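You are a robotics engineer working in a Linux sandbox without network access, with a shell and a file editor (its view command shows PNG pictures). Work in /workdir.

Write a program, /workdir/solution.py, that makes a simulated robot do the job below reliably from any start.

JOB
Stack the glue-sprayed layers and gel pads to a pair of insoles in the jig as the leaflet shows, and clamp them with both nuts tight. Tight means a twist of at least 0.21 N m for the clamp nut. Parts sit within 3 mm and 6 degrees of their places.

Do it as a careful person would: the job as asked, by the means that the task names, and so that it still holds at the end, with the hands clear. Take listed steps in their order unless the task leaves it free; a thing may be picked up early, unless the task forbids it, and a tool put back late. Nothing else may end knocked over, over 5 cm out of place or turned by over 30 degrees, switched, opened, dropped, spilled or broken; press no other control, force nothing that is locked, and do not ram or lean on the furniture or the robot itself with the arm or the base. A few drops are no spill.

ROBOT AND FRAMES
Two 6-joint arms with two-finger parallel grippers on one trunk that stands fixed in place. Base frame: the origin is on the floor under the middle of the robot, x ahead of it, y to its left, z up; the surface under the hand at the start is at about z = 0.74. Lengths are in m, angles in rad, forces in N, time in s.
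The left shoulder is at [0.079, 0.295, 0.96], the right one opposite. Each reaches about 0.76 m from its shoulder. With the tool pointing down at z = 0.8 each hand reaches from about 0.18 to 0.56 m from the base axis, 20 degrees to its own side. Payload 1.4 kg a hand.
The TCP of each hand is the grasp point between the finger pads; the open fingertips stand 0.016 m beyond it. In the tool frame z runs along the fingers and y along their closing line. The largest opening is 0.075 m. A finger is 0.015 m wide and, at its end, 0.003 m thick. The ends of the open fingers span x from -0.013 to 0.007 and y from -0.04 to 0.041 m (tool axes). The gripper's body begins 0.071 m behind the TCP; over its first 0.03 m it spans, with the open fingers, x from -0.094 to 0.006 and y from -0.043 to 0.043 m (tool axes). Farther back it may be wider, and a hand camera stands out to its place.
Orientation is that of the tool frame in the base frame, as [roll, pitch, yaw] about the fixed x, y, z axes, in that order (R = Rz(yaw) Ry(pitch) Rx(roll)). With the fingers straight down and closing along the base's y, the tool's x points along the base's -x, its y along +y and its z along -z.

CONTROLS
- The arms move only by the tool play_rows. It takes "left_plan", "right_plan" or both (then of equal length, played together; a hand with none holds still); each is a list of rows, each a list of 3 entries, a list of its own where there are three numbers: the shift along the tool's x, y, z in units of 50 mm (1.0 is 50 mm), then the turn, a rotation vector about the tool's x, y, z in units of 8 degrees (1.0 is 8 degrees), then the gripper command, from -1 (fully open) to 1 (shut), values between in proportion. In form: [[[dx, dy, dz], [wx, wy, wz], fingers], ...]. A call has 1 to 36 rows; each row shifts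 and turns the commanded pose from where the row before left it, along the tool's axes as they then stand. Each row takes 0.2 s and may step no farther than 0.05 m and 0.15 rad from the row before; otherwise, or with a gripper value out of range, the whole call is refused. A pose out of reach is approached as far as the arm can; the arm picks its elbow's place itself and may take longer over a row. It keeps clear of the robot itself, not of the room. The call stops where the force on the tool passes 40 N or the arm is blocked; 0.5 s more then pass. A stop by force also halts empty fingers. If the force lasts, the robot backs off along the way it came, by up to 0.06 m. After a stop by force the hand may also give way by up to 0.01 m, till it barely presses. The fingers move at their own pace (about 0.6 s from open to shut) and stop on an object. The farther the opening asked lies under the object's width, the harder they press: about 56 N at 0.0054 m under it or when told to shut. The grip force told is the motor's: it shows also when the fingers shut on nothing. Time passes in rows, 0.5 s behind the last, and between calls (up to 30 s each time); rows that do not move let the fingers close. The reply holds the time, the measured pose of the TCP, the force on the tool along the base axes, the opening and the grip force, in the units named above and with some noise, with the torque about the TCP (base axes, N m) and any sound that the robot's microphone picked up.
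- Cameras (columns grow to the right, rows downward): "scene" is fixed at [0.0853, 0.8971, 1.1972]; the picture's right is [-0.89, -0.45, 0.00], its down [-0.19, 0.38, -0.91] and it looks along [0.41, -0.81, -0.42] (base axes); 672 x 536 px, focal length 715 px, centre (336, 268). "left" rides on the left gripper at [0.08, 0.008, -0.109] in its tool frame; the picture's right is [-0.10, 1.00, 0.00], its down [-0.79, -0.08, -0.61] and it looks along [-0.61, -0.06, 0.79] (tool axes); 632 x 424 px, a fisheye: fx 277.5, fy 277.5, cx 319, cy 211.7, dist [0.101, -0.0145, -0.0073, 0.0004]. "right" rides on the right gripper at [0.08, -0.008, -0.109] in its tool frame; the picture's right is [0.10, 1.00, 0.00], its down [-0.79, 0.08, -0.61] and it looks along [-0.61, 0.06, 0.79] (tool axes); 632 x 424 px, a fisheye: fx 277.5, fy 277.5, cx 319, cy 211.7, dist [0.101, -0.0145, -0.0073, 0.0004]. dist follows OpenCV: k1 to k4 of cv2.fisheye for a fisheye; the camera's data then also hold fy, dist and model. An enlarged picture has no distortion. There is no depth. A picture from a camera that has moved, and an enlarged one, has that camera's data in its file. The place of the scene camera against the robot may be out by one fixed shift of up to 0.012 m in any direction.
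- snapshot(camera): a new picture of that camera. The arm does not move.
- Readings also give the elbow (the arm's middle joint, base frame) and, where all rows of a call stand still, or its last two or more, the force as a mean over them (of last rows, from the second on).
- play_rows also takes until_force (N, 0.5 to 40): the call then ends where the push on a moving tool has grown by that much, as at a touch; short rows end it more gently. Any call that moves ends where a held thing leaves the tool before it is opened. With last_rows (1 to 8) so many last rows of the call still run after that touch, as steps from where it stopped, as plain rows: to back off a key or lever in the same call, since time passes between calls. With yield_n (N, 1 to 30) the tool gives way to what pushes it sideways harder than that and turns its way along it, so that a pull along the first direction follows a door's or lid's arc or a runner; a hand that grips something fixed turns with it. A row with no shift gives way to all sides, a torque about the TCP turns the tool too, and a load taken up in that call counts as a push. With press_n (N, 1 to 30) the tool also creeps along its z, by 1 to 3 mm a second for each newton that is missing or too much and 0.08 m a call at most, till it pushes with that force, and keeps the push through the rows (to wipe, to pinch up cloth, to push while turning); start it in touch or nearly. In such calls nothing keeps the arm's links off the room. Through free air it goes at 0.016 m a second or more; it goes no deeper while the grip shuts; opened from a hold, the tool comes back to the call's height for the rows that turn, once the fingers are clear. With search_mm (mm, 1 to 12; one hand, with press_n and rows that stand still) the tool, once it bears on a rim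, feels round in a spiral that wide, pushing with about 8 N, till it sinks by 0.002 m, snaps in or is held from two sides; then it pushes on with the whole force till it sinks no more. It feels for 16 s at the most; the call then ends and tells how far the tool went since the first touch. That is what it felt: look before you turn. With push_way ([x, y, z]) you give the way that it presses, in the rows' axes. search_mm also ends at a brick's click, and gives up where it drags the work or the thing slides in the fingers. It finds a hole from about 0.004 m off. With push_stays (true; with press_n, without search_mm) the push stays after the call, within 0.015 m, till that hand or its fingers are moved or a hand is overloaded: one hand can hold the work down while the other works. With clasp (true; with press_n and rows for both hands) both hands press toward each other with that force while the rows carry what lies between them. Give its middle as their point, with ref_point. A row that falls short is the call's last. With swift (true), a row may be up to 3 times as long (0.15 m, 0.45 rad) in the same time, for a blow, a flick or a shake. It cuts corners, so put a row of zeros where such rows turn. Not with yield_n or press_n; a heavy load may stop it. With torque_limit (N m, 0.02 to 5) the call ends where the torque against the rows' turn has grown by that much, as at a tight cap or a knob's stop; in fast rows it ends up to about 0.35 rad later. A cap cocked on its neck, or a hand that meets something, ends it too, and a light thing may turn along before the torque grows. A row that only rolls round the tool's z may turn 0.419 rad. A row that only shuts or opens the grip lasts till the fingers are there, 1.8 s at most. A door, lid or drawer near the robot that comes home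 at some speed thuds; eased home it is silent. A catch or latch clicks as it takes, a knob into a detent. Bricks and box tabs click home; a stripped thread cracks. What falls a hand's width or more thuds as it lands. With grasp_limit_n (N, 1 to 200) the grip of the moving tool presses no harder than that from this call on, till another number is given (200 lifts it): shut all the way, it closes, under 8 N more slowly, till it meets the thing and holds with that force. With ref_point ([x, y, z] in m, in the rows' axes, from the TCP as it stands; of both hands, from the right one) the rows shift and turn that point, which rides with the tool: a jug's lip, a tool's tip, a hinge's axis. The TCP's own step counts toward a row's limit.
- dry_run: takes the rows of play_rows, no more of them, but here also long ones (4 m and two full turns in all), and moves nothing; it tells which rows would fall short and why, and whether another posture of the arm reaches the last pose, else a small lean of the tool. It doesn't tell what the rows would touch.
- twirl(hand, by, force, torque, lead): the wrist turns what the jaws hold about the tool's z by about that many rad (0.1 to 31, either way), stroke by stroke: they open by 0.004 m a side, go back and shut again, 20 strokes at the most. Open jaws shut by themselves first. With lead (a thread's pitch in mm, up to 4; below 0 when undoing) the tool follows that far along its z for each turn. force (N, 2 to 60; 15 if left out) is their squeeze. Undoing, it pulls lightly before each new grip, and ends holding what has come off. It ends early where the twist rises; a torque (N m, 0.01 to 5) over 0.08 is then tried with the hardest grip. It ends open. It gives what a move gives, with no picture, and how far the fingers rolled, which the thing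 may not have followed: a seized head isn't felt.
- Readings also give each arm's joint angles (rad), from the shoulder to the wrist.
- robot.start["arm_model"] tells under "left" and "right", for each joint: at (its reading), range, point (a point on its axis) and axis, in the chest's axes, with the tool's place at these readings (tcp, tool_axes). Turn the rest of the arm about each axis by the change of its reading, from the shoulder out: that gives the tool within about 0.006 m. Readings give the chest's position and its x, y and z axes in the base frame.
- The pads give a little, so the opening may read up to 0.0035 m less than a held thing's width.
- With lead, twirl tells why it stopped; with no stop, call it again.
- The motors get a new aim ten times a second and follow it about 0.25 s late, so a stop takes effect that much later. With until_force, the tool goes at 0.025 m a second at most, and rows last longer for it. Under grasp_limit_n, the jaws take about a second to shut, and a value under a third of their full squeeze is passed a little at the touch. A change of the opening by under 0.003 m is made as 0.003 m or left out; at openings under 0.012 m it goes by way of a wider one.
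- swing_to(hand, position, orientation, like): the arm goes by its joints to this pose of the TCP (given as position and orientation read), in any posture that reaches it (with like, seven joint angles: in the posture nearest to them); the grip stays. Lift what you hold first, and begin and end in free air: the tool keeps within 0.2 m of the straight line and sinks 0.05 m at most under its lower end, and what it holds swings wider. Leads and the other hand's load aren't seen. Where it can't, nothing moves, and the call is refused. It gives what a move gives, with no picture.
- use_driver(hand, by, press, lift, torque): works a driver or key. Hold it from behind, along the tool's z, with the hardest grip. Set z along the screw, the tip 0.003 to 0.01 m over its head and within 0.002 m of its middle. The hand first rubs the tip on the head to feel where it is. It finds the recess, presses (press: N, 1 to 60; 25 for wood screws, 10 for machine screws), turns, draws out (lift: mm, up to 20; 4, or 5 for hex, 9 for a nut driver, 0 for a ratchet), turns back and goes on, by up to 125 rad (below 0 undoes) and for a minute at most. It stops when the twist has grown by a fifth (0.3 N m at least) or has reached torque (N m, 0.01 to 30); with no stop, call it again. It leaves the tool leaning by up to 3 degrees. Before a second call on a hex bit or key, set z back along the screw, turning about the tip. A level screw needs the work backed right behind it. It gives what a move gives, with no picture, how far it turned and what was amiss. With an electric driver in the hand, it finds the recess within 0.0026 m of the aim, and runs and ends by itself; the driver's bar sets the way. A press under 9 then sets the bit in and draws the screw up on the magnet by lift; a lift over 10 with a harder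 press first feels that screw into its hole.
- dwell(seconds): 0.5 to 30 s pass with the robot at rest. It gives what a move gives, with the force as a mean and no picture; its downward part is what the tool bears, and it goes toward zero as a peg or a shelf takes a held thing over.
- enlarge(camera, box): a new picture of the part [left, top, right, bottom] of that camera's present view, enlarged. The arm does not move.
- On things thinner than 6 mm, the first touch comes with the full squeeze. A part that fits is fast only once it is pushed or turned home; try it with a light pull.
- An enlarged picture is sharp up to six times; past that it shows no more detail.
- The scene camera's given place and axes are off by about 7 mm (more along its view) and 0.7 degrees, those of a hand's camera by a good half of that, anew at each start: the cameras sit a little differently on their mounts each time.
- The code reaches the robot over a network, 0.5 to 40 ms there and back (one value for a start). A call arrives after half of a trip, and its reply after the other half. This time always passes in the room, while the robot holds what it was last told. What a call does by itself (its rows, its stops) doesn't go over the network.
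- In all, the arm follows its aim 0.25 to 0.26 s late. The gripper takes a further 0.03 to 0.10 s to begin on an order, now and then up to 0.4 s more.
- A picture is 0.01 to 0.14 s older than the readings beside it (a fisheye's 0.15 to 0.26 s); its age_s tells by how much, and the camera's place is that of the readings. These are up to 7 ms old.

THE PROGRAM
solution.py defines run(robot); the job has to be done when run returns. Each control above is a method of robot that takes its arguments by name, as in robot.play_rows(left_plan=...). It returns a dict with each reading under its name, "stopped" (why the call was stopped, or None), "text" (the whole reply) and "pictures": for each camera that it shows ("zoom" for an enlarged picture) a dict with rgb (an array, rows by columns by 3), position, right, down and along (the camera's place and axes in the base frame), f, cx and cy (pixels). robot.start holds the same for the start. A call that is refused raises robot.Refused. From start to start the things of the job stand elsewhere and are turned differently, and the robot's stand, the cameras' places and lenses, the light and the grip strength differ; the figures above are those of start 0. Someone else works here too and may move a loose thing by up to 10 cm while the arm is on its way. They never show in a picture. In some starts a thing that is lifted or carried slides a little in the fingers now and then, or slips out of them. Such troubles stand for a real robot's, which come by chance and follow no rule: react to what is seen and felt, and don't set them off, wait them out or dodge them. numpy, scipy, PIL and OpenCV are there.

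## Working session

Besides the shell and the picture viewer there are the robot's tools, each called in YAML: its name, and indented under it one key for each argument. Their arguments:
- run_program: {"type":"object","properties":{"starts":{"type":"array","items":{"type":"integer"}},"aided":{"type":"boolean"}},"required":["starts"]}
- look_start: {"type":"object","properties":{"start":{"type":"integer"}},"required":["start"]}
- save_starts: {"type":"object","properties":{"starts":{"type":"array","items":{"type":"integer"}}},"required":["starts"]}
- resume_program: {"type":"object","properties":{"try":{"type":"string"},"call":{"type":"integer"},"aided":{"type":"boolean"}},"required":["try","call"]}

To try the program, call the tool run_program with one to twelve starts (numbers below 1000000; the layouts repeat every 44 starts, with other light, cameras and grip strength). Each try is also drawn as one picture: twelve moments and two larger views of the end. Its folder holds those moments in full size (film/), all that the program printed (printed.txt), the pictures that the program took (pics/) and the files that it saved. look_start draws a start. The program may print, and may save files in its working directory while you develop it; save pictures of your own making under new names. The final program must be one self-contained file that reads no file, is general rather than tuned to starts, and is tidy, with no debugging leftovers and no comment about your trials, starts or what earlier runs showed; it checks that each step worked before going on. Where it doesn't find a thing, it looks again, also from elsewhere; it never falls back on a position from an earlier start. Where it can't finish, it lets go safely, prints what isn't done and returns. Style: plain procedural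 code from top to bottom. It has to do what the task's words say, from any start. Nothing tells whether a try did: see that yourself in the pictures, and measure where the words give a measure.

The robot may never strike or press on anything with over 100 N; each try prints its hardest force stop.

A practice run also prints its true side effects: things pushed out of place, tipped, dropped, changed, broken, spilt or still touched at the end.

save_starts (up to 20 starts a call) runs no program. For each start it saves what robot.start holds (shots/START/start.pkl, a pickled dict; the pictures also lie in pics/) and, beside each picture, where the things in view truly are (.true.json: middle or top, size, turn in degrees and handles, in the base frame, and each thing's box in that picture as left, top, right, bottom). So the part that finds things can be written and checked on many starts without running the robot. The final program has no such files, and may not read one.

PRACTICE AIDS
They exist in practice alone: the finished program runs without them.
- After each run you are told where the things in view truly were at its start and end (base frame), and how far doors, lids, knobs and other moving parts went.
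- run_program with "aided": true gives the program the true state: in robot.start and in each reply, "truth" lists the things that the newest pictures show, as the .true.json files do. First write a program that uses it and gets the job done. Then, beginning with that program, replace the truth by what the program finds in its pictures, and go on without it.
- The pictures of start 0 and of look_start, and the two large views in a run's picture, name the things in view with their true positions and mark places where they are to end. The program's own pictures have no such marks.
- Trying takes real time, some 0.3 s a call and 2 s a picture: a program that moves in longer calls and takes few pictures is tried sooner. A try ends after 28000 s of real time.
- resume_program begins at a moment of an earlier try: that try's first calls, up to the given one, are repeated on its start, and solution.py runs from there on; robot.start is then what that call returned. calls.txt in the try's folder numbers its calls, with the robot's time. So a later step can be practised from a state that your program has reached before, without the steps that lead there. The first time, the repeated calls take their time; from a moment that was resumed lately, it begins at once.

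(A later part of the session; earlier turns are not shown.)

```bash
cd /workdir && sed -n 420,720p src/steps.py
```

```text
        reply = circle(robot, hand, name, heading, tilt, press=1, **options)
        LOG('stroke', ARMS[hand]["width"] * 1000, np.array(reply[hand + "_force"]), reply[hand + "_moment"][2], miss(hand, round_nut(name, heading, tilt)))
        free = True
    except Mishap:
        free = False
    set_fingers(robot, hand, NUT_ROOM)
    if careful or not free:
        swing(robot, hand, at_rest(hand, link_angles(hand)))
    return free


def is_tight(robot, hand, name, heading, tilt):
    """Turns a nut on in small steps with the hardest grip; returns whether it bears the full twist."""
    grip_nut(robot, hand, name, heading, tilt, 200)
    twists = []
    for k in range(24):
        here, there = [reached_by(hand, round_nut(name, heading - 0.03 * step, tilt)) for step in (k, k + 1)]
        twist = play(robot, {hand: [ARMS[hand]["command"] + there - here] * 2})[hand + "_moment"][2]
        twists.append(twist)
        if twist > FULL_TWIST or (k > 6 and twist < 0.18):
            break
    LOG('TWISTS', twists)
    set_fingers(robot, hand, NUT_ROOM)
    return twist > FULL_TWIST


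def run_down(robot, hand, name, goal):
    """Turns a nut down its stud, stroke by stroke, to the goal (mm over the table) or until it is tight."""
    tilt, low, high = stroke_range(hand)
    free = not THINGS[name].get("tight")
    if np.linalg.norm(miss(hand, round_nut(name, high, tilt))) > 12:
        ARMS[hand]["opening"] = NUT_ROOM
        travel(robot, hand, raised(round_nut(name, (low + 2 * high) / 3, tilt), 0.02))
        nut_height(robot, hand, name)
        move(robot, hand, (round_nut(name, (low + 2 * high) / 3, tilt), SLOW))
    for count in range(int(14 * np.pi * 2 / (high - low))):
        heading = high if free else (low + 2 * high) / 3
        circle(robot, hand, name, heading, tilt, 0.38)
        if count % 2 == 0 or not free:
            height = nut_height(robot, hand, name)
            if height < goal:
                return
        if not free and is_tight(robot, hand, name, heading, tilt):
            if height > LEVEL["nut"] + 4.5:
                raise Unfinished(f"the {name} jams on its stud")
            THINGS[name]["tight"] = True
            return
        grip_nut(robot, hand, name, heading, tilt, 30)
        free = stroke(robot, hand, name, low, tilt, careful=height < LEVEL["nut"] + 2.5)
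    raise Unfinished(f"the {name} doesn't come tight")


def start_nut(robot, hand, name):
    """Sets a nut on its stud and runs it down until it is just clear of the bar."""
    nut, (tilt, low, high) = THINGS[name], stroke_range(hand)
    locate(robot, hand, name)
    off = offset(name, frame(stud_top(hand)))
    if ARMS[hand]["holds"] or np.hypot(*off[:2]) > 4 or off[2] > -4:
        if ARMS[hand]["holds"] or lean_of(name) > 7 * DEG:
            stand_nut(robot, hand, name, apply(THINGS[hand + " tray"]["pose"], (-0.19, -0.04 * SIDE[hand], TRAY_TOP * MM)))
        nut["pose"] = flat(*nut["pose"][:3, 3], radial(hand, middle_of(name)))
        pick(robot, hand, name, inverse(nut["pose"]) @ round_nut(name, yaw_of(nut["pose"]), tilt, 6.5))
        slip_on(robot, hand, flat(*stud_top(hand), 0.35 * low + 0.65 * high), np.eye(4), NUT_BORE, 16, 8)
        nut.update(on="jig", pose=flat(*nut["pose"][:3, 3]))
        ARMS[hand]["holds"] = None
        stroke(robot, hand, name, low, tilt, careful=True)
    run_down(robot, hand, name, LEVEL["nut"] + 4)


def tighten_nut(robot, hand, name):
    if THINGS[name]["on"] != "jig":
        start_nut(robot, hand, name)
    run_down(robot, hand, name, 0)


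def stand_nut(robot, hand, name, spot):
    """Stands a nut upright at the spot."""
    nut = THINGS[name]
    if ARMS[hand]["holds"] != name:
        lean = lean_of(name)
        if lean < 7 * DEG:
            heading = radial(hand, middle_of(name)) / 2
        else:
            heading = np.arctan2(-nut["pose"][1, 2], -nut["pose"][0, 2])
        nut["pose"] = pitched(flat(*middle_of(name), heading), 0, lean) @ frame((0, 0, -HEAD_MIDDLE))
        tilts = [tilt for tilt in np.arange(-20, 46, 5) * DEG if reaches(hand, [round_nut(name, heading, tilt, 6.5)])]
        if not tilts:
            raise Mishap(f"the {hand} hand can't reach the {name}")
        tilt = min(tilts, key=lambda tilt: abs(tilt - lean))
        LOG('nut grasp', heading / DEG, tilt / DEG, lean / DEG)
        pick(robot, hand, name, inverse(nut["pose"]) @ round_nut(name, heading, tilt, 6.5))
    for lean in np.arange(0, 100, 5) * DEG:
        height = max(BOSS_WIDTH / 2 * np.sin(lean), NUT_WIDTH / 2 * np.sin(lean) - BOSS_HEIGHT * np.cos(lean))
        pose = pitched(flat(*spot + [0, 0, height * MM]), 0, lean)
        if reaches(hand, [holding_at(hand, pose)]) and holding_at(hand, pose)[0, 2] > -np.sin(27 * DEG):
            break
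    LOG('nut lean left', lean / DEG)
    put_down(robot, hand, pose)
    THINGS[name]["pose"] = flat(*nut["pose"][:2, 3], spot[2])
    move(robot, hand, (raised(tool_pose(hand), 0.03), EASY))
    view = look(robot, hand, {name: lying(2 * MM, 0.05)})
    LOG('STOOD', name, view["seen"][name], (nut["pose"][:3, 3] - spot) * 1000)
    if not shows(view, name, 0.6):
        lose(name)
        raise Mishap(f"the {name} doesn't stand upright")


# ---------------------------------------------------------------- bringing the jig into reach and back

def set_aside(robot, hand, name):
    """Moves the bar or a nut from the jig's way to the table beside a tray."""
    locate(robot, hand, name)
    tray = THINGS[hand + " tray"]["pose"]
    if name == "bar":
        spot = tray @ frame((-0.11, 0.26 * SIDE[hand], 0))
        if ARMS[hand]["holds"] != name:
            take_bar(robot, hand, [spot])
        put_down(robot, hand, spot)
    elif ARMS[hand]["holds"] or abs(middle_of(name)[1] - THINGS["jig"]["pose"][1, 3]) < 0.15:
        stand_nut(robot, hand, name, apply(tray, (-0.2, 0.2 * SIDE[hand], 0)))


def haul(robot, way):
    """Moves both hands, and the jig with them, along the way; each pushes as hard as it takes to keep up."""
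    starts = {hand: tool_pose(hand) for hand in HANDS}
    forces = {hand: 4 * unit(way) for hand in HANDS}
    shares = np.linspace(0, 1, int(np.linalg.norm(way) / 0.003) + 2)[1:]
    try:
        for part in np.array_split(shares, len(shares) // 5 + 1) + [shares[-1:]]:
            reply = play(robot, {hand: bearing(hand, [(frame(share * way) @ starts[hand], forces[hand]) for share in part])
                         for hand in HANDS})
            for hand in HANDS:
                short = apply(starts[hand], TIP) + part[-1] * way - apply(tool_pose(hand), TIP)
                LOG('haul', hand, short * 1000, forces[hand], np.array(reply[hand + "_force"]))
                forces[hand] = np.clip(forces[hand] + 100 * short, [-14, -2, -2], [14, 2, 2])
    finally:
        gone = sum(apply(tool_pose(hand), TIP) - apply(starts[hand], TIP) for hand in HANDS)
        shift_thing("jig", frame(gone * [0.5, 0.5, 0]))
    play(robot, {hand: rows_between(hand, ARMS[hand]["command"], at_rest(hand, link_angles(hand))) for hand in HANDS})


def refind_jig(robot):
    """Measures where the jig has got to, and checks that this is its goal."""
    for hand in HANDS:
        rise(robot, hand)
    stand_by(robot, "right")
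    travel(robot, "left", in_reach("left", tool_at(THINGS["jig"]["pose"][:3, 3] + [-0.02, 0.12, 0.14], -30 * DEG, 15 * DEG)))
    view, names = take_view(robot, "left"), carried_by("jig")
    fit([view], THINGS, [name for name in THINGS if name not in names], {}, ROUGH, (7, 4, 3))
    for spread in ([0.03, 0.02, 0, 0, 0, 0.12], [0.005, 0.005, 0, 0, 0, 0.03]):
        shift_thing("jig", search([view], THINGS, names, THINGS["jig"]["pose"], spread)[0])
    seen = fit([view], THINGS, list(THINGS), {"jig": lying(0.005, 0.05)}, ROUGH)[0]
    LOG('JIG AT', THINGS["jig"]["pose"][:2, 3] * 1000, yaw_of(THINGS["jig"]["pose"]) / DEG, seen["jig"])
    SHOW(view)
    if matched({name: seen[name] for name in names}) < 0.5:
        raise Unfinished("the jig isn't found")
    if np.linalg.norm(THINGS["jig"]["goal"] - THINGS["jig"]["pose"][:3, 3]) > 0.025:
        raise Mishap("the jig hasn't come along")


def pull_jig(robot, first, name):
    """Pulls the jig to its goal with both hands, by the outermost stud or pin on each side."""
    jig, rods = THINGS[name], THINGS[name]["shape"]["rods"]
    way = jig["goal"] - jig["pose"][:3, 3]
    for hand in (first, OTHER[first]):
        tops = apply(jig["pose"], rods[:, [0, 1, 4]])
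        spot = tops[np.argmax(tops @ [-0.2, SIDE[hand], 0])] - [0, 0, 0.014]
        hold = inverse(jig["pose"]) @ flat(*spot, radial(hand, spot))
        grasp = choose_grasp(hand, "jig", [hold], [frame(way) @ jig["pose"]])[0]
        ARMS[hand]["opening"] = 0.03
        travel(robot, hand, raised(jig["pose"] @ grasp, 0.025))
        look(robot, hand)
        move(robot, hand, (jig["pose"] @ grasp, SLOW))
        settle(robot, hand, jig["pose"] @ grasp, (2, 2, 2))
        set_fingers(robot, hand, 0, grasp_limit_n=35)
        LOG('GRIP rod', ARMS[hand]["width"] * 1000)
        if ARMS[hand]["width"] < 2 * MM:
            raise Mishap("the fingers missed the jig")
    haul(robot, way)
    for hand in HANDS:
        set_fingers(robot, hand, 0.03)
    refind_jig(robot)


def push_jig(robot, first, name):
    """Pushes the jig back to its goal by its near edge, with the fingertips of both hands."""
    jig = THINGS[name]
    square = flat(0, 0, 0, wrap(4 * yaw_of(jig["pose"])) / 4 - yaw_of(jig["pose"]))
    for hand in (first, OTHER[first]):
        ARMS[hand]["opening"] = 0.015
        for tilt in np.arange(30, -1, -5) * DEG:
            edge = square @ tips_at(frame((-0.124, 0.088 * SIDE[hand], 6 * MM)), tilt)
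            if reaches(hand, [frame((-0.015, 0, 0.02)) @ jig["pose"] @ edge]):
                break
        travel(robot, hand, frame((-0.01, 0, 0.02)) @ jig["pose"] @ edge)
        look(robot, hand)
        move(robot, hand, (frame((-0.006, 0, 0)) @ jig["pose"] @ edge, SLOW), (jig["pose"] @ edge, SLOW))
        settle(robot, hand, jig["pose"] @ edge, (4, 4, 1.5))
    haul(robot, jig["goal"] - jig["pose"][:3, 3])
    move_hands(robot, {hand: [(frame((-0.015, 0, 0.005)) @ tool_pose(hand), SLOW)] for hand in HANDS})
    refind_jig(robot)


def pull_needed():
    """How far the jig has to come nearer for the hands to get at their studs and nests from above."""
    waists = {hand: apply(seat(hand + " board"), (WAIST[0] * MM, 0, 0)) - [0.015, 0, 0] for hand in HANDS}
    ahead, across, _ = np.transpose([spot - ARM_BASE[hand] for hand in HANDS for spot in (stud_top(hand), waists[hand])])
    return min(np.max(ahead - np.sqrt(np.maximum(0.485 ** 2 - across ** 2, 0))), 0.13 if studs_abreast() else 0.16)


# ---------------------------------------------------------------- the job

def recover(robot):
    """After a mishap, finds out whether the hands still have their loads."""
    note_reply(robot.dwell(seconds=1))
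    for hand, arm in ARMS.items():
        name = arm["holds"]
        if name and not feels(hand, name):
            arm["holds"] = None
            lose(name)
        if not arm["holds"] and arm["opening"] == 0:
            set_fingers(robot, hand, min(arm["width"] + 0.015, 0.075))


def do(robot, step, hand, name):
    """Does one step with one thing; after a mishap it tries again, now and then with a fresh grip."""
    for attempt in range(10):
        try:
            if attempt:
                recover(robot)
            stand_by(robot, OTHER[hand])
            if ARMS[hand]["holds"] and attempt % 3 == 0:
                put_back(robot, hand)
            step(robot, hand, name)
            CHECK(name)
            return
        except (Mishap, robot.Refused) as mishap:
            print(f"Trying again: {mishap}")
            LOG('MISHAP', mishap)
    raise Unfinished(f"the {name} isn't in place")


def make_room(robot):
    jig = THINGS["jig"]["pose"][:3, 3]
    for name, form, y in (("bar", bar_shape(), 0), ("left nut", nut_shape(), 0.17), ("right nut", nut_shape(), -0.14)):
        THINGS[name] = {"shape": form, "pose": frame(jig + [-0.19, y, 0])}
        lose(name)
    share_out_studs()
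    if pull_needed() > 0.015:
        for hand, name in (("left", "left nut"), ("right", "right nut"), ("right", "bar")):
            do(robot, set_aside, hand, name)
        THINGS["jig"]["goal"] = jig - [pull_needed(), 0, 0]
        do(robot, pull_jig, "left", "jig")
        CHECK('pulled')


def assemble(robot):
    for kind in ("board", "foam", "arch", "heel", "toe", "ball", "cover", "block"):
        for hand in HANDS:
            if THINGS[f"{hand} {kind}"]["on"] not in ("jig", hand + " foam"):
                do(robot, lay_pad if kind in PAD_SIZE else lay_sole, hand, f"{hand} {kind}")
    if THINGS["bar"]["on"] != "jig":
        do(robot, lay_bar, "right", "bar")
    for hand in HANDS:
        if THINGS[hand + " nut"]["on"] != "jig":
            do(robot, start_nut, hand, hand + " nut")
    for hand in ("right", "left", "right"):
        do(robot, tighten_nut, hand, hand + " nut")


def withdraw(robot):
    """Puts back what a hand still holds, and takes both hands clear of the work."""
    for hand, arm in ARMS.items():
        for _ in range(2):
            try:
                recover(robot)
                if arm["holds"]:
                    put_back(robot, hand)
                rise(robot, hand)
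                if hand + " tray" in THINGS:
                    stand_by(robot, hand)
                break
            except (Mishap, Unfinished, robot.Refused) as mishap:
                print(f"The {hand} hand isn't clear yet: {mishap}")


def run(robot):
    try:
        survey(robot)
        CHECK('survey')
        home = THINGS["jig"]["pose"][:3, 3]
        make_room(robot)
        assemble(robot)
        print("The insoles are laid up and both nuts are tight.")
        if np.linalg.norm(home - THINGS["jig"]["pose"][:3, 3]) > 0.03:
            THINGS["jig"]["goal"] = home - [0.01, 0, 0]
            do(robot, push_jig, "left", "jig")
    except (Unfinished, Mishap, robot.Refused) as problem:
        print(f"Not done: {problem}")
        LOG('UNFINISHED', problem)
    withdraw(robot)
```

```bash
cd /workdir && cat src/handle.py src/find.py src/move.py
```

```text
# ---------------------------------------------------------------- picking up and letting go

TIP_HALF = 5.5 * MM
WAIST = (-37, -4, 10)
# The opening read in the grip (mm), the room added for going down round the thing (mm) and the squeeze (N).
GRIPS = {"board": (48.3, 12, 10), "foam": (48.3, 12, 10), "cover": (48.3, 12, 10), "block": (47.5, 18, 40),
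         "heel": (27.2, 13, 15), "arch": (15.2, 13, 15), "ball": (31.2, 13, 15), "toe": (19.2, 13, 15),
         "bar": (21, 15, 25), "nut": (28, 15, 30)}


def tips_at(place, tilt):
    """The tool pose with the fingertips' middle over the place, their lowest corner level with it."""
    lean = frame((0, 0, TIP_HALF * abs(np.sin(tilt))), pointing(0, tilt))
    return place @ lean @ frame(-TIP)


def pitched(pose, x, angle):
    """The pose with its far end raised by turning it about its own point x."""
    return pose @ frame((x, 0, 0), turn((0, -angle, 0))) @ frame((-x, 0, 0))


def offset(name, pose):
    """Shift (mm) and turn (degrees) of a thing from a pose, in the axes of that pose."""
    return difference(inverse(pose) @ THINGS[name]["pose"], np.eye(4)) / loose(MM, DEG)


def reaches(hand, poses):
    """Whether the hand gets to these poses from above."""
    return all(joints_for(hand, raised(pose, dz), 0.07) is not None for pose in poses for dz in (0, 0.05))


def choose_grasp(hand, name, places, goals):
    """The least tilted tool pose, at one of the places in the thing's frame, that can bring it to the goals.

    Also returns the twist that the closing fingers have to give the thing where the wrist doesn't turn far enough.
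    """
    for angle in np.array([0, 6, -6, 12, -12, 18, -18]) * DEG:
        for tilt in np.arange(0, 48, 2) * DEG:
            for place in places:
                twist, grasp = place @ flat(0, 0, 0, angle) @ inverse(place), tips_at(place, tilt)
                if reaches(hand, [pose @ grasp for pose in [THINGS[name]["pose"] @ twist, *goals]]):
                    LOG('grasp', name, tilt / DEG, angle / DEG)
                    return grasp, twist
    raise Mishap(f"the {hand} hand can't reach the {name} and its place")


def feels(hand, name):
    return abs(ARMS[hand]["width"] / MM - GRIPS[kind_of(name)][0]) < (2.5 if is_small(name) else 5)


def confirm(robot, hand, name):
    """Measures where a lying thing is, and loses it if it has been moved away."""
    spread = lying(2 * MM, 1e-6 if kind_of(name) in ("heel", "ball", "toe") else 0.03)
    view = look(robot, hand, {name: spread})
    refit(view, name, THINGS[name]["pose"], 6 * spread * (spread > 1e-5), spread)
    LOG('BEFORE', name, view["seen"][name])
    if not shows(view, name):
        lose(name)
        raise Mishap(f"the {name} isn't where it was")


def pick(robot, hand, name, grasp, twist=np.eye(4)):
    """Takes a thing, with the tool at the grasp (a pose in the thing's frame)."""
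    arm, thing = ARMS[hand], THINGS[name]
    width, room, squeeze = GRIPS[kind_of(name)]
    arm["opening"] = (width + room) * MM
    travel(robot, hand, raised(thing["pose"] @ twist @ grasp, thing["shape"]["slabs"][0]["z"][1] + 0.012))
    confirm(robot, hand, name)
    move(robot, hand, (thing["pose"] @ twist @ grasp, SLOW))
    settle(robot, hand, thing["pose"] @ twist @ grasp, (1.5, 1.6, 0.8) if is_small(name) else (4, 2.5, 1.5))
    set_fingers(robot, hand, 0, grasp_limit_n=squeeze)
    LOG('GRIP', name, arm["width"] * 1000)
    if not feels(hand, name):
        set_fingers(robot, hand, (width + room) * MM)
        lose(name)
        raise Mishap(f"the fingers missed the {name}")
    grip = inverse(tool_pose(hand)) @ thing["pose"] @ twist
    arm.update(holds=name, grasp=grasp, grip=frame((0, -apply(grip @ grasp, TIP)[1], 0)) @ grip)
    thing.update({"on": hand, "taken from": thing["pose"] @ twist})


def holding_at(hand, pose):
    """The tool pose that puts the held thing at the pose."""
    return pose @ inverse(ARMS[hand]["grip"])


def square_up(hand):
    """Keeps of a held thing's turn in the grip only what the two flat fingers leave free."""
    arm = ARMS[hand]
    top = np.array([0, 0, THINGS[arm["holds"]]["shape"]["slabs"][0]["z"][1]])
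    kept = turn_vector((arm["grasp"] @ arm["grip"])[:3, :3]) * [kind_of(arm["holds"]) in PAD_SIZE, 1, 0]
    arm["grip"] = frame(apply(arm["grip"], top), arm["grasp"][:3, :3].T @ turn(kept)) @ frame(-top)
    note_joints(hand, arm["joints"])


def check_load(robot, hand, beside=None):
    """Measures how the held thing sits in the fingers, also where it has slid in them."""
    arm, name = ARMS[hand], ARMS[hand]["holds"]
    pad = kind_of(name) in PAD_SIZE
    grip, spread = arm["grip"], loose(1 * MM, 0.06) if pad else loose(2 * MM, 0.03)
    view = look(robot, hand, {name: spread, **(beside or {})}, zoom=middle_of(name) if pad else None)
    if not shows(view, name, 0.9 if pad else 0.7):
        pivot = tool_pose(hand) @ frame(0.8 * TIP)
        guesses, THINGS[name]["pose"] = [THINGS[name]["pose"]], tool_pose(hand) @ grip
        for extent in ([0.003, 0.001, 0.002, 0.05, 0.08, 0.03], [0.012, 0.002, 0.006, 0.1, 0.3, 0.1]):
            guesses.append(search([view], THINGS, [name], pivot, extent, 3000)[0] @ THINGS[name]["pose"])
        view["seen"][name] = (view["seen"][name][0], best_fit(view, name, guesses, spread, (7, 4, 3)))
        trust_view(view)
    if is_small(name) or name == "bar":
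        square_up(hand)
    LOG('LOAD', name, view["seen"][name], difference(arm["grip"] @ arm["grasp"] @ frame(TIP), frame(TIP)) / loose(MM, DEG), arm["width"] * 1000)
    if not (feels(hand, name) and shows(view, name, 0.45)):
        raise Mishap(f"the {name} doesn't sit right in the fingers")
    return view


def let_go(robot, hand, support=None, room=8):
    name = ARMS[hand]["holds"]
    THINGS[name]["on"], ARMS[hand]["holds"] = support, None
    set_fingers(robot, hand, min(ARMS[hand]["width"] + room * MM, 0.075))


def put_down(robot, hand, pose):
    """Sets the held thing down on the table or a tray."""
    name = ARMS[hand]["holds"]
    travel(robot, hand, holding_at(hand, raised(pose, 0.02)))
    check_load(robot, hand)
    move(robot, hand, (holding_at(hand, raised(pose, -1 * MM)), SLOW))
    LOG('PUT', name, offset(name, pose))
    let_go(robot, hand, room=14)
    THINGS[name]["pose"] = frame(np.r_[THINGS[name]["pose"][:2, 3], pose[2, 3]], pose[:3, :3])


def put_back(robot, hand):
    """Lets go of the held thing where it was taken."""
    name = ARMS[hand]["holds"]
    travel(robot, hand, raised(THINGS[name]["taken from"] @ ARMS[hand]["grasp"], 2 * MM))
    let_go(robot, hand, room=14)
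    lose(name)


# ---------------------------------------------------------------- finding loose things

# What sets each kind off from its surroundings: weights of the logarithms of red, green and blue.
TINT = {"board": (1.2, -1, 0), "foam": (-0.6, 1, 0), "cover": (-1, -0.3, 0.9), "block": (1, 0, -0.7),
        "heel": (-1, 0, 1), "arch": (1, -1.4, 0.4), "ball": (1, 0, -1), "toe": (-0.7, 1, -0.3),
        "bar": (1, -1.6, 0.6), "nut": (-0.6, 1.6, -1)}
CELL = 2 * MM


def is_small(name):
    return kind_of(name) in (*PAD_SIZE, "nut")


def middle_of(name):
    return apply(THINGS[name]["pose"], (0, 0, np.mean(THINGS[name]["shape"]["slabs"][0]["z"])))


def lean_of(name):
    return np.arccos(np.clip(THINGS[name]["pose"][2, 2], -1, 1))


def shows(view, name, share=0.55):
    return view["seen"][name][0] > 12 and view["seen"][name][1] > share


def lose(name):
    """Takes a thing out of the model until it is found again, near where it last was."""
    if "sought at" not in THINGS[name]:
        THINGS[name].update({"sought at": middle_of(name), "pose": frame((-1, 0, 0)), "on": None})


def refit(view, name, pivot, extent, spread):
    """Seeks a thing that the view doesn't show well within the extent round its pose."""
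    if not shows(view, name, 0.7):
        shift_thing(name, search([view], THINGS, [name], pivot, extent, 3000)[0])
        view["seen"].update(fit([view], THINGS, [name], {name: spread}, STEADY / 100)[0])
        trust_view(view)


def best_fit(view, name, guesses, spread, reaches):
    """Fits a thing from each of the guesses and keeps the best; returns the share of its edges that is matched."""
    thing, results = THINGS[name], []
    for thing["pose"] in guesses:
        count, share = fit([view], THINGS, [name], {name: spread}, STEADY / 1000, reaches)[0][name]
        results.append(((share - 0.7) * count, share, thing["pose"]))
    _, share, thing["pose"] = max(results, key=lambda result: result[0])
    return share


def colour_seeds(view, name, middle, half, count):
    """(Contrast, place, yaw) of the spots within half (m, x and y) of the middle that have the thing's colour and outline."""
    outline = THINGS[name]["shape"]["slabs"][0]
    border = int(np.linalg.norm(outline["points"], axis=1).max() / CELL) + 6
    nx, ny = (np.array(half) / CELL).astype(int) + border
    grid = np.dstack([*np.mgrid[-nx:nx + 1, -ny:ny + 1] * CELL + np.reshape(middle[:2], (2, 1, 1)),
                      np.full((2 * nx + 1, 2 * ny + 1), TABLE + 0.016)])
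    pixels = project(view, grid)
    twins = [THINGS[other] for other in THINGS if kind_of(other) == kind_of(name)]
    eye = view["pose"][:3, 3]
    taken = hidden(eye + 1.2 * (grid.reshape(-1, 3) - eye), eye, twins).reshape(grid.shape[:2])
    usable = (sample(view["free"], pixels) > 250) & (cv2.dilate(taken.astype(np.uint8), np.ones((3, 3))) == 0)
    if not usable.any():
        return []
    tint = np.log(sample(view["smooth"], pixels) + 12) @ np.float32(TINT[kind_of(name)])
    tint[~usable] = np.median(tint[usable])
    wider = cv2.getStructuringElement(cv2.MORPH_ELLIPSE, (int(np.ptp(outline["points"][:, 1]) / CELL) + 10,) * 2)
    tint = cv2.morphologyEx(cv2.GaussianBlur(tint, (0, 0), 1), cv2.MORPH_TOPHAT, wider) * usable
    patch = np.dstack(np.mgrid[-border:border + 1, -border:border + 1]) * CELL
    yaws, scores = np.arange(0, 2 * np.pi, 4 / border), []
    for yaw in yaws:
        inside = (depth_inside(outline, patch @ turn((0, 0, yaw))[:2, :2]) > 0).astype(np.float32)
        ring = cv2.dilate(inside, np.ones((9, 9))) - cv2.dilate(inside, np.ones((3, 3)))
        scores.append(cv2.filter2D(tint, -1, inside / inside.sum() - ring / ring.sum())[border:-border, border:-border])
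    best, seeds = np.max(scores, 0), []
    for _ in range(count):
        i, j = np.unravel_index(best.argmax(), best.shape)
        yaw = yaws[np.argmax([score[i, j] for score in scores])]
        seeds.append((float(best[i, j]), grid[i + border, j + border], yaw))
        cv2.ellipse(best, (int(j), int(i)), (min(border, 18), border), -yaw / DEG, 0, 360, -1, -1)
    return seeds


def best_match(views, name, guesses, spread, tries):
    """Sets the thing to the pose, near one of the guesses, that fits the views best; returns how well it fits."""
    thing, results = THINGS[name], []
    middle = frame((0, 0, thing["shape"]["slabs"][0]["z"][1] * 0.7))
    others = {other: THINGS[other] for other in THINGS if kind_of(other) == "nut" or other == name}
    for share, keep in ((1, 4), (0.4, 2), (0.15, 1)):
        results = []
        for thing["pose"] in guesses:
            motion, score = search(views, others, [name], thing["pose"] @ middle, np.multiply(spread, share), tries)
            results.append((score, motion @ thing["pose"]))
        results.sort(key=lambda result: -result[0])
        guesses = [pose for _, pose in results[:keep]]
    thing["pose"] = guesses[0]
    return results[0][0]


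def guesses_at(name, middle, yaw):
    """Poses in which a thing with its middle about there may lie; a nut may also be tipped to any side."""
    if kind_of(name) != "nut":
        return [flat(*middle + [0, 0, dz * MM], yaw) for dz in (-14, -4, 6)]
    turns = [(0, 0), (0, 180)] + [(way, tip) for tip in (45, 90, 130) for way in range(0, 360, 45)]
    return [frame(middle, turn((0, 0, way * DEG)) @ turn((0, tip * DEG, 0))) @ frame((0, 0, -HEAD_MIDDLE))
            for way, tip in turns]


def crossing(views, points):
    """The point nearest to the sight lines from the views through the points."""
    eyes = [view["pose"][:3, 3] for view in views]
    across = [np.eye(3) - np.outer(unit(point - eye), unit(point - eye)) for point, eye in zip(points, eyes)]
    return np.linalg.solve(sum(across), sum(A @ eye for A, eye in zip(across, eyes)))


def ground_under(name):
    """The heights at which the thing may rest where it is: on the table, or on other things."""
    heights = [TABLE]
    for other, thing in THINGS.items():
        part = thing["shape"]["slabs"][0]
        if other != name and depth_inside(part, apply(inverse(thing["pose"]), middle_of(name))[:2]) > 0:
            tops = {"tray": (TRAY_TOP, RAIL_TOP), "jig": (PLATE_TOP,)}.get(kind_of(other), (part["z"][1] / MM,))
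            heights += [thing["pose"][2, 3] + top * MM for top in tops]
    return np.array(heights)


def examine(robot, hand, name, place):
    """Looks at the place from two sides, and finds how the thing would lie there; returns how well that fits."""
    small, thing, views, seeds = is_small(name), THINGS[name], [], []
    for side in (-35, 35):
        heading = radial(hand, place) + side * DEG
        travel(robot, hand, in_reach(hand, tool_at(place + [0, 0, 0.085 if small else 0.14], heading, 0)))
        view = look(robot, hand)
        seeds += colour_seeds(view, name, place, (0.03, 0.03), 1)
        if len(seeds) == len(views):
            return 0
        views.append(take_view(robot, hand, seeds[-1][1], 110, wait=0) if small else view)
    middle = crossing(views, [seed[1] for seed in seeds])
    middle[2] = np.clip(middle[2], TABLE + 0.008, TABLE + 0.07)
    spread = [0.007, 0.007, 0.007, 0.4, 0.4, 0.27] if small else [0.02, 0.01, 0.008, 0.2, 0.12, 0.1]
    score = best_match(views, name, guesses_at(name, middle, max(seeds, key=lambda seed: seed[0])[2]), spread, 600)
    count, share = fit(views, THINGS, [name], {name: loose(2 * MM, 0.1)}, STEADY / 100, (8, 5, 3, 3))[0][name]
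    LOG('EXAMINE', name, [s[0] for s in seeds], (middle - middle_of(name)) * 1000, score, count, share, (thing["pose"][:3, 3] - [0, 0, TABLE]) * 1000, 'lean', lean_of(name) / DEG, yaw_of(thing["pose"]) / DEG)
    SHOW(views[-1])
    if lean_of(name) < 30 * DEG:
        leaning, top = thing["pose"], np.array([0, 0, thing["shape"]["slabs"][0]["z"][1]])
        level = best_match(views, name, [flat(*apply(leaning, top) - top, yaw_of(leaning))], np.multiply(spread, (1, 1, 1, 0, 0, 1)), 1500)
        drop = thing["pose"][2, 3] - ground_under(name)
        LOG('level', level, drop * 1000)
        if level < score - 0.08 and leaning[2, 2] < np.cos((7 if small else 2) * DEG):
            thing["pose"] = leaning
        elif np.abs(drop).min() < 4 * MM or drop[0] < 0:
            thing["pose"] = raised(thing["pose"], -drop[np.abs(drop).argmin()])
        score = max(score, level)
    return score if count > 40 else 0


def likely_places(view, name, station, expected):
    """The two spots in the view that look most like the thing, in colour and outline."""
    places, nowhere = [], THINGS[name]["pose"]
    for contrast, place, yaw in colour_seeds(view, name, station, (0.16, 0.16), 10 if is_small(name) else 5):
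        if contrast > 0.05:
            outline = best_match([view], name, [flat(*place - [0, 0, 0.01], yaw)], [0.012, 0.008, 0.008, 0, 0, 0.1], 400)
            places.append((np.log(contrast) + 3 * outline - 4 * np.linalg.norm((place - expected)[:2]), place))
            LOG('seed', name, contrast, outline, place[:2] * 1000, places[-1][0])
    THINGS[name]["pose"] = nowhere
    return [place for _, place in sorted(places, key=lambda each: -each[0])[:2]]


def locate(robot, hand, name):
    """Seeks a lost thing from several stations, round where it was last and on the way that it was carried."""
    thing = THINGS[name]
    if "sought at" not in thing:
        return
    last, nowhere = thing["sought at"], thing["pose"]
    first = thing.get("taken from", frame(last))[:3, 3]
    spots = [last, first, (first + last) / 2] if np.linalg.norm((first - last)[:2]) > 0.08 else [last]
    ARMS[hand]["opening"] = 0.02
    stations = ((0, 0, 0), (0, 0.09, -40), (0, -0.09, 40), (-0.1, 0, 0), (0.08, 0, 60), (0.08, 0, -60))
    for number, (x, y, heading) in enumerate(stations):
        for spot in spots:
            station = np.array([spot[0] + x, spot[1] + y, TABLE + 0.17])
            travel(robot, hand, in_reach(hand, tool_at(station, radial(hand, station) + heading * DEG, 0)))
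            for place in likely_places(look(robot, hand), name, station, spot):
                if examine(robot, hand, name, place) > 0.7 - 0.03 * number:
                    del thing["sought at"]
                    return
                thing["pose"] = nowhere
    raise Unfinished(f"the {name} isn't found")


# ---------------------------------------------------------------- getting about

def radial(hand, place):
    """The heading from the arm's base to the place."""
    return np.arctan2(*(place - ARM_BASE[hand])[1::-1])


def heading_of(tool):
    return np.arctan2(-tool[0, 1], tool[1, 1])


def aloft(hand, pose):
    """The pose, raised to the height at which the hand and its load clear all on the table."""
    return in_reach(hand, raised(pose, max(0, TABLE + 0.086 - apply(pose, TIP)[2])))


def rise(robot, hand):
    """Lifts the hand clear of the work and, after a stopped call, sets its command anew."""
    if ARMS[hand]["adrift"]:
        swing(robot, hand, at_rest(hand, link_angles(hand)))
    if apply(tool_pose(hand), TIP)[2] < TABLE + 0.08:
        move(robot, hand, (aloft(hand, tool_pose(hand)), EASY))


def travel(robot, hand, goal):
    """Goes up, across and down to the goal."""
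    rise(robot, hand)
    move(robot, hand, (aloft(hand, goal), FAST), (goal, EASY))


def stand_by(robot, hand):
    """Takes the hand back over its tray, out of the other's way."""
    goal = survey_pose(hand, -0.15, 0, 0.13, 0, 10)
    if np.linalg.norm((goal - tool_pose(hand))[:3, 3]) > 0.03:
        travel(robot, hand, goal)


def miss(hand, goal):
    """How far (mm) the fingertips are from their goal: ahead, along the closing line and upward."""
    return (apply(tool_pose(hand), TIP) - apply(goal, TIP)) @ turn((0, 0, heading_of(goal))) / MM


def settle(robot, hand, goal, tolerance):
    """Nudges the fingertips until they are within about the tolerance (mm) of the goal."""
    for k in range(7):
        if np.all(np.abs(miss(hand, goal)) < np.multiply(tolerance, 1 + 0.1 * k)):
            break
        nudge(robot, hand, goal)
    LOG('settled', k, miss(hand, goal))
```

```bash
cd /workdir && cat src/arm.py src/look.py
```

```text
# ---------------------------------------------------------------- where the arms truly are

ARMS = {}
THINGS = {}
TIP = np.array([0, 0, 15.1 * MM])
TRAIL = np.array([7.8, 25.0, 11.0, 11.5, 12.0, 11.0]) * 1e-3
DROOP = np.array([0.4, -2.7, -3.6, 0.5, 0.0, -0.6]) * 1e-3
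WIND_UP = np.array([0.1, 0.045, 0.01, 0.08, 0.17, 0.1])
BACKLASH = np.array([2.8, 0, 0, 0, 0, 0]) * 1e-3
STIFFNESS = np.array([80, 80, 80, 10, 10, 10.0])
WEIGHT = {"block": 0.9, "bar": 1.1, "nut": 0.6}
WRIST_SAG = 0.012
WRIST_LAG = np.array([0, 0, 0, 0.45, 0.45, 0.45])
# Errors of an arm: joint offsets, its mounting against the table, the camera's mounting on the hand.
ERROR_SPREAD = np.r_[[0.01, 0.015, 0.015, 0.035, 0.035, 0.025], [0.02, 0.02, 0.005, 0.01, 0.02, 0.05],
                     [0.004] * 3, [0.006] * 3]


class Unfinished(Exception):
    """A step that can't be completed."""


class Mishap(Exception):
    """An attempt that went wrong and can be made again."""


def new_arm(hand, reply, view):
    """The record of an arm, from a reading and a picture taken at rest."""
    q = read_joints(reply, hand)
    return {"joints": q, "command": q, "way": np.zeros(6), "adrift": False, "width": 0.075, "opening": 0.075,
            "errors": np.zeros(18), "rest": np.eye(4), "sightings": [], "fingers": (np.zeros(6), np.zeros((6, 6))),
            "lens": view, "mount": inverse(forward(hand, q)[0]) @ view["pose"], "holds": None}


def sag(q):
    return -WRIST_SAG * np.array([0, 0, 0, np.sin(q[1:4].sum()), np.sin(q[4]), 0])


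def link_angles(hand):
    """The read joint angles, corrected for what gives between the motors and the links."""
    q = ARMS[hand]["joints"]
    lag = ARMS[hand]["command"] - q
    return q + sag(q) - WIND_UP * lag - BACKLASH * np.tanh(lag / 0.003)


def arm_stand(hand):
    return displaced(frame(ARM_BASE[hand]), ARMS[hand]["errors"][6:12]) @ frame(-ARM_BASE[hand])


def camera_mount(hand):
    return displaced(ARMS[hand]["mount"], ARMS[hand]["errors"][12:])


def modelled_tool(hand, angles):
    return arm_stand(hand) @ forward(hand, angles + ARMS[hand]["errors"][:6])[0]


def tool_pose(hand):
    return ARMS[hand]["rest"] @ modelled_tool(hand, link_angles(hand))


def joints_for(hand, pose, margin=0.05):
    """The joint readings at which the tool truly stands at the pose, or None."""
    q = solve_arm(hand, inverse(ARMS[hand]["rest"] @ arm_stand(hand)) @ pose, margin)
    if q is None:
        return None
    q = q - ARMS[hand]["errors"][:6] - sag(q)
    return q if np.all(q > JOINT_LOW + margin) and np.all(q < JOINT_HIGH - margin) else None


def reached_by(hand, pose):
    q = joints_for(hand, pose, 0.025)
    if q is None:
        raise Mishap(f"the {hand} hand doesn't reach {np.round(pose[:3, 3], 3)}")
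    return q


def calibrate(hand):
    """Fits the arm's errors to the camera poses that its pictures have shown."""
    arm = ARMS[hand]
    seen_mount, sureness = arm["fingers"]
    noise = np.array([0.4 * MM] * 3 + [0.0012] * 3)
    for scale in (1000, 30, 5, 3):
        H, g = np.diag(ERROR_SPREAD ** -2), -arm["errors"] / ERROR_SPREAD ** 2
        H[12:, 12:] += sureness
        g[12:] += sureness @ (seen_mount - arm["errors"][12:])
        for angles, seen in arm["sightings"]:
            tool, J = forward(hand, angles + arm["errors"][:6])
            tool = arm_stand(hand) @ tool
            camera = tool @ camera_mount(hand)
            A = np.hstack([lever(camera[:3, 3] - tool[:3, 3]) @ J, lever(camera[:3, 3] - ARM_BASE[hand]),
                           np.kron(np.eye(2), tool[:3, :3])]) / noise[:, None]
            miss = difference(seen, camera) / noise
            weight = 1 / (1 + np.mean(miss ** 2) / scale ** 2)
            H += weight * A.T @ A
            g += weight * A.T @ miss
        arm["errors"] = arm["errors"] + np.linalg.solve(H, g)
    arm["rest"] = np.eye(4)


# ---------------------------------------------------------------- moving

def kind_of(name):
    return name.split()[-1]


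def carried_by(name):
    """The thing and all that rests on it."""
    return [name] + [n for other in THINGS if THINGS[other]["on"] == name for n in carried_by(other)]


def shift_thing(name, motion):
    for each in carried_by(name):
        THINGS[each]["pose"] = motion @ THINGS[each]["pose"]


def note_joints(hand, q):
    arm = ARMS[hand]
    arm["joints"] = q
    if arm["holds"]:
        THINGS[arm["holds"]]["pose"] = tool_pose(hand) @ arm["grip"]


def note_reply(reply):
    for hand in HANDS:
        ARMS[hand]["width"] = reply[hand + "_gripper_width"]
        note_joints(hand, read_joints(reply, hand))
    return reply


def way_length(hand, a, b, parts=1):
    """How far (m) the tool goes between two sets of joint angles; a turn counts as the way of a point 0.33 m out."""
    poses = [forward(hand, q)[0] for q in np.linspace(a, b, parts + 1)]
    steps = np.array([difference(B, A) for A, B in zip(poses, poses[1:])]).reshape(-1, 2, 3)
    return parts * np.max(np.linalg.norm(steps, axis=2) * [1, 0.333])


def rows_between(hand, a, b, swift=False):
    """Joint commands from a to b in as few rows as are allowed."""
    return list(np.linspace(a, b, 2 + int(way_length(hand, a, b) / (0.144 if swift else 0.048)))[1:])


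def eased(hand, a, b, pace):
    """Joint angles from a to b, at most pace (m) apart, slowing down so that the arm doesn't swing past b."""
    length = way_length(hand, a, b, 5)
    for count in range(1, 400):
        k = np.minimum(np.arange(count), 9)
        steps = np.minimum(pace, np.minimum(0.006 * 2.5 ** k, 0.0015 * 2.0 ** k[::-1]))
        if steps.sum() >= length:
            break
    return [a + share * (b - a) for share in np.cumsum(steps)[:-1] / steps.sum()] + [b]


def trail(q):
    """How far friction keeps each joint behind its command; it grows with the weight that the joint bears."""
    reach = 0.264 * np.sin(q[1]) + 0.2 * np.cos(q[1] + q[2] - 0.24) - 0.055 * np.sin(q[1:4].sum())
    return TRAIL + [0, 0.063 * (reach - 0.376), 0, 0.01 * (abs(np.sin(q[1:4].sum())) - 0.26), 0, 0]


def give(hand, q, force):
    """How far the joints give where the fingertips push with the force (N, base axes)."""
    T, J = forward(hand, q)
    return (lever(T[:3, :3] @ TIP) @ J)[:3].T @ force / STIFFNESS


def at_rest(hand, q):
    """The command that leaves the joints at q, in the middle of their friction."""
    weight = WEIGHT.get(kind_of(ARMS[hand]["holds"] or "nothing"), 0)
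    return q + DROOP + give(hand, q, [0, 0, weight])


def lead(hand, path, loads=None, swift=False):
    """Joint commands under which the joints follow the path in spite of their friction and the slow wrist."""
    path = np.array([path[0], *path, path[-1], path[-1]])
    way, commands = np.zeros(6), [ARMS[hand]["command"]]
    for before, q, after, load in zip(path, path[1:], path[2:], loads or 0 * path):
        step = np.where(np.any(q != before), q - before, after - q)
        way = np.where(step == 0, way, np.sign(step))
        aim = at_rest(hand, q) + load + way * trail(q) + WRIST_LAG * (after - before) / 2
        commands += rows_between(hand, commands[-1], aim, swift)
    ARMS[hand]["way"] = way
    return commands[1:]


def plan(hand, stops):
    """Joint commands through the stops, (pose, m per row) each."""
    path = [link_angles(hand)]
    if any(np.linalg.norm((pose - tool_pose(hand))[:3, 3]) > 0.1 for pose, _ in stops):
        ARMS[hand]["rest"] = np.eye(4)
    for pose, pace in stops:
        goal = reached_by(hand, pose)
        goal = np.where(np.abs(goal - path[-1]) < 0.001, path[-1], goal)
        path += path[-1:] * (len(path) > 1) + eased(hand, path[-1], goal, pace)
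    return lead(hand, path)


def play(robot, commands, **options):
    """Plays joint commands for one hand or both."""
    count = max(len(each) for each in commands.values())
    plans = {}
    for hand, each in commands.items():
        poses = [forward(hand, q)[0] for q in [ARMS[hand]["command"], *each] + each[-1:] * (count - len(each))]
        steps = [inverse(A) @ B for A, B in zip(poses, poses[1:])]
        fingers = float(np.clip(1 - ARMS[hand]["opening"] / 0.0375, -1, 1))
        plans[hand] = [[(T[:3, 3] / 0.05).round(9).tolist(), (turn_vector(T[:3, :3]) / (8 * DEG)).round(9).tolist(),
                        fingers] for T in steps]
        ARMS[hand]["command"] = each[-1]
    for first in range(0, count, 36):
        reply = robot.play_rows(**{hand + "_plan": rows[first:first + 36] for hand, rows in plans.items()}, **options)
        note_reply(reply)
        if reply["stopped"] or "out of reach" in reply["text"]:
            for hand in HANDS:
                ARMS[hand]["adrift"] = True
        if reply["stopped"]:
            for hand in commands:
                ARMS[hand]["command"] = ARMS[hand]["joints"]
            raise Mishap(reply["stopped"])
    return reply


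def move_hands(robot, ways, **options):
    return play(robot, {hand: plan(hand, stops) for hand, stops in ways.items()}, **options)


def move(robot, hand, *stops, **options):
    return move_hands(robot, {hand: stops}, **options)


def nudge(robot, hand, goal, rows=1):
    """A short move that goes on from the present command, and so keeps what that is off by."""
    arm, q = ARMS[hand], link_angles(hand)
    step = reached_by(hand, goal) - q
    way = np.where(np.abs(step) < 0.0012, arm["way"], np.sign(step))
    start = arm["command"] + 0.9 * (way - arm["way"]) * trail(q)
    commands = rows_between(hand, arm["command"], start + step / rows)
    arm["way"] = way
    return play(robot, {hand: commands + [start + step * min(k / rows, 1) for k in range(2, rows + 3)]})


def bearing(hand, steps):
    """Joint commands through the steps, (pose, force in base axes) each, with the fingertips pushing that hard."""
    path = [link_angles(hand)] + [reached_by(hand, pose) for pose, _ in steps]
    loads = [give(hand, q, force) for q, (_, force) in zip(path[1:], steps)]
    return lead(hand, path, loads[:1] + loads + loads[-1:])


def bear(robot, hand, steps):
    return play(robot, {hand: bearing(hand, steps)})


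def set_fingers(robot, hand, opening, **options):
    """Moves the fingers while the arm rests on its friction."""
    ARMS[hand].update(opening=opening, way=np.zeros(6))
    commands = rows_between(hand, ARMS[hand]["command"], at_rest(hand, link_angles(hand)))
    return play(robot, {hand: commands + commands[-1:] * 3}, **options)


def swing(robot, hand, q):
    """Sets the arm's command anew, by its joints."""
    T = forward(hand, q)[0]
    ARMS[hand].update(command=q, adrift=False)
    return note_reply(robot.swing_to(hand=hand, position=T[:3, 3].tolist(),
                                     orientation=Rotation.from_matrix(T[:3, :3]).as_euler("xyz").tolist()))


# ---------------------------------------------------------------- fitting things to pictures

def lying(shift, turning):
    """The spread of a pose that lies flat."""
    return np.array([shift, shift, 1e-6, 1e-6, 1e-6, turning])


def loose(shift, turning):
    return np.array([shift] * 3 + [turning] * 3)


def move_camera(views, motion):
    """Moves the views' common camera, and with it what its hand holds."""
    for each in views + [thing for thing in THINGS.values() if thing["on"] == views[0]["hand"]]:
        each["pose"] = motion @ each["pose"]


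def fit(views, things, names, free, camera, reaches=(5, 3)):
    """Adjusts the views' common camera and the free things, within their spreads, to the named things' edges.

    Returns for each thing how many of its edge samples are in sight and the share of them that is matched,
    and the information matrix of the camera's pose.
    """
    spread = np.concatenate([camera, *free.values()])
    total = np.zeros(len(spread))
    held = [name for name in things if things[name]["on"] == views[0]["hand"]]
    groups = {name: carried_by(name) for name in free}
    for turn_number, reach in enumerate(reaches):
        if turn_number % 2 == 0:
            edges = [(view, name, rows) for view in views
                     for name, rows in visible_edges(view, things, names).items() if len(rows)]
        if not edges:
            return {name: (0, 0.0) for name in names}, np.zeros((6, 6))
        eye = views[0]["pose"]
        blocks, offsets = [], []
        for view, name, rows in edges:
            points, gradient, offset, noise = measure(view, things[name]["pose"], rows, reach)
            movers = [(-1.0 * (name not in held), eye)] + [(name in groups[n], things[n]["pose"]) for n in free]
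            blocks.append(np.hstack([sign * np.hstack([gradient, np.cross(points - T[:3, 3], gradient)])
                                     for sign, T in movers]) / noise[:, None])
            offsets.append(np.nan_to_num(offset / noise, nan=1e4))
        A, b, step = np.vstack(blocks), np.concatenate(offsets), np.zeros(len(spread))
        for k in range(7):
            weighted = A.T / (1 + ((b - A @ step) / max(1, reach * 0.65 ** k)) ** 2) ** 2
            step = np.linalg.solve(weighted @ A + np.diag(spread ** -2), weighted @ b - total / spread ** 2)
        total += step
        for name, own in zip(free, step[6:].reshape(-1, 6)):
            shift_thing(name, displaced(things[name]["pose"], own) @ inverse(things[name]["pose"]))
        move_camera(views, displaced(eye, step[:6]) @ inverse(eye))
    owner = np.concatenate([[name] * len(rows) for _, name, rows in edges])
    matched = np.abs(b - A @ step) < 1.5
    counts = {name: int(np.sum(owner == name)) for name in names}
    return ({name: (count, matched[owner == name].sum() / max(count, 1)) for name, count in counts.items()},
            (weighted @ A)[:6, :6])


def take_view(robot, hand, at=None, size=160, margin=3, wait=0.4):
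    """A picture by the hand's camera, with its true pose as far as known; with at, enlarged round that point."""
    arm = ARMS[hand]
    time.sleep(wait)
    if at is None:
        view = make_view(robot.snapshot(camera=hand)["pictures"][hand])
    else:
        wide = {**arm["lens"], "pose": tool_pose(hand) @ camera_mount(hand)}
        corner = np.clip(project(wide, at) - size / 2, 0, wide["size"] - size).astype(int)
        view = make_view(robot.enlarge(camera=hand, box=np.r_[corner, corner + size].tolist())["pictures"]["zoom"])
    read, J = forward(hand, arm["joints"])
    note_joints(hand, arm["joints"] + np.linalg.solve(J, difference(view["pose"] @ inverse(arm["mount"]), read)))
    view.update(hand=hand, pose=tool_pose(hand) @ camera_mount(hand))
    prepare(view)
    if margin:
        mask_hand(view, tool_pose(hand), arm["width"], margin if at is None else 2 * margin)
    return view


def trust_view(view):
    """Takes the tool's place, and that of what it holds, from a fitted view."""
    hand = view["hand"]
    tool = view["pose"] @ inverse(camera_mount(hand))
    ARMS[hand]["rest"] = tool @ inverse(modelled_tool(hand, link_angles(hand)))
    if ARMS[hand]["holds"]:
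        ARMS[hand]["grip"] = inverse(tool) @ THINGS[ARMS[hand]["holds"]]["pose"]


def learn_arm(view):
    ARMS[view["hand"]]["sightings"].append((link_angles(view["hand"]), view["pose"]))
    calibrate(view["hand"])


def learn_fingers(robot, hand):
    """Measures how the camera sits on the hand from the outlines of the fingers."""
    arm = ARMS[hand]
    view = take_view(robot, hand, apply(tool_pose(hand), (0, 0, -0.015)), 230, margin=0, wait=0)
    view["pose"] = camera_mount(hand)
    fingers = {"fingers": {"shape": fingers_shape(arm["width"]), "pose": np.eye(4), "on": None}}
    for spread in (12 * MM, 3 * MM):
        view["pose"] = inverse(search([view], fingers, ["fingers"], np.eye(4), loose(spread, 0))[0]) @ view["pose"]
    seen, sureness = fit([view], fingers, ["fingers"], {}, loose(4 * MM, 0.008), (8, 5, 3, 3))
    LOG('fingers', hand, seen, difference(view["pose"], arm["mount"]) * 1000)
    if seen["fingers"][1] < 0.6:
        return False
    sureness = np.linalg.inv(np.linalg.inv(sureness) + np.diag(loose(0.1 * MM, 0.0005) ** 2))
    before, sure_before = arm["fingers"]
    both = sure_before @ before + sureness @ difference(view["pose"], arm["mount"])
    arm["fingers"] = (np.linalg.solve(sure_before + sureness, both), sure_before + sureness)
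    calibrate(hand)
    return True
```

```bash
cd /workdir && ls exp && ls shots | head -3 && ls shots/0/pics && python -c "
import json
t=json.load(open('shots/0/pics/000_scene.true.json'))
print(type(t), t.keys() if isinstance(t,dict) else len(t))
print(json.dumps(t)[:1800])
"; ls runs | tail -14; ls runs/045_start4
```

```text
n1.py
n2.py
n3.py
n4.py
n5.py
n6.py
n7.py
p1.py
p2.py
r.py
t2.py
0
1
10
000_left.json
000_left.png
000_left.true.json
000_right.json
000_right.png
000_right.true.json
000_scene.json
000_scene.png
000_scene.true.json
<class 'dict'> dict_keys(['time_s', 'things'])
{"time_s": 0.0, "things": [{"name": "lay-up jig", "centre": [0.545, 0.06, 0.772], "size": [0.236, 0.23, 0.064], "yaw": -90.0, "tilt": 0, "foot_top_z": [0.74, 0.803], "box": [202, 222, 416, 336]}, {"name": "left-foot fibre board", "centre": [0.565, 0.264, 0.758], "size": [0.07, 0.192, 0.003], "yaw": -88.0, "tilt": 0, "foot_top_z": [0.757, 0.76], "box": [155, 307, 293, 352]}, {"name": "left-foot cut-out foam layer", "centre": [0.561, 0.364, 0.759], "size": [0.07, 0.192, 0.005], "yaw": -88.0, "tilt": 0, "foot_top_z": [0.757, 0.762], "box": [100, 341, 250, 395]}, {"name": "left-foot top cover", "centre": [0.557, 0.464, 0.758], "size": [0.07, 0.192, 0.003], "yaw": -88.0, "tilt": 0, "foot_top_z": [0.757, 0.76], "box": [33, 384, 197, 449]}, {"name": "left-foot press block", "centre": [0.401, 0.302, 0.756], "size": [0.07, 0.192, 0.014], "yaw": 2.0, "tilt": 0, "foot_top_z": [0.749, 0.763], "box": [264, 336, 362, 437]}, {"name": "heel gel pad", "centre": [0.428, 0.478, 0.758], "size": [0.028, 0.028, 0.005], "yaw": -88.0, "tilt": 0, "foot_top_z": [0.756, 0.761], "box": [190, 454, 221, 478]}, {"name": "arch gel pad", "centre": [0.36, 0.485, 0.758], "size": [0.016, 0.042, 0.005], "yaw": -88.0, "tilt":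 0, "foot_top_z": [0.756, 0.761], "box": [242, 482, 286, 509]}, {"name": "ball gel pad", "centre": [0.357, 0.435, 0.758], "size": [0.032, 0.032, 0.005], "yaw": -88.0, "tilt": 0, "foot_top_z": [0.756, 0.761], "box": [278, 450, 313, 477]}, {"name": "toe gel pad", "centre": [0.427, 0.43, 0.758], "size": [0.02, 0.02, 0.005], "yaw": -88.0, "tilt": 0, "foot_top_z": [0.756, 0.761], "box": [225, 430, 246, 447]}, {"name": "right-foot fibre board", "centre": [0.571, -0.141, 0.758], "size": [0.07, 0.192, 0.003], "yaw": -90.0, "tilt": 0, "foot_top_z": [0.757, 0.76], "box": [306, 214, 409, 242]}, {"
043_start22
044_start22
045_start0
045_start1
045_start12
045_start13
045_start17
045_start18
045_start2
045_start21
045_start4
045_start6
045_start7
045_start8
calls.txt
film
film.png
log.txt
pics
printed.txt
solution.py
st
```

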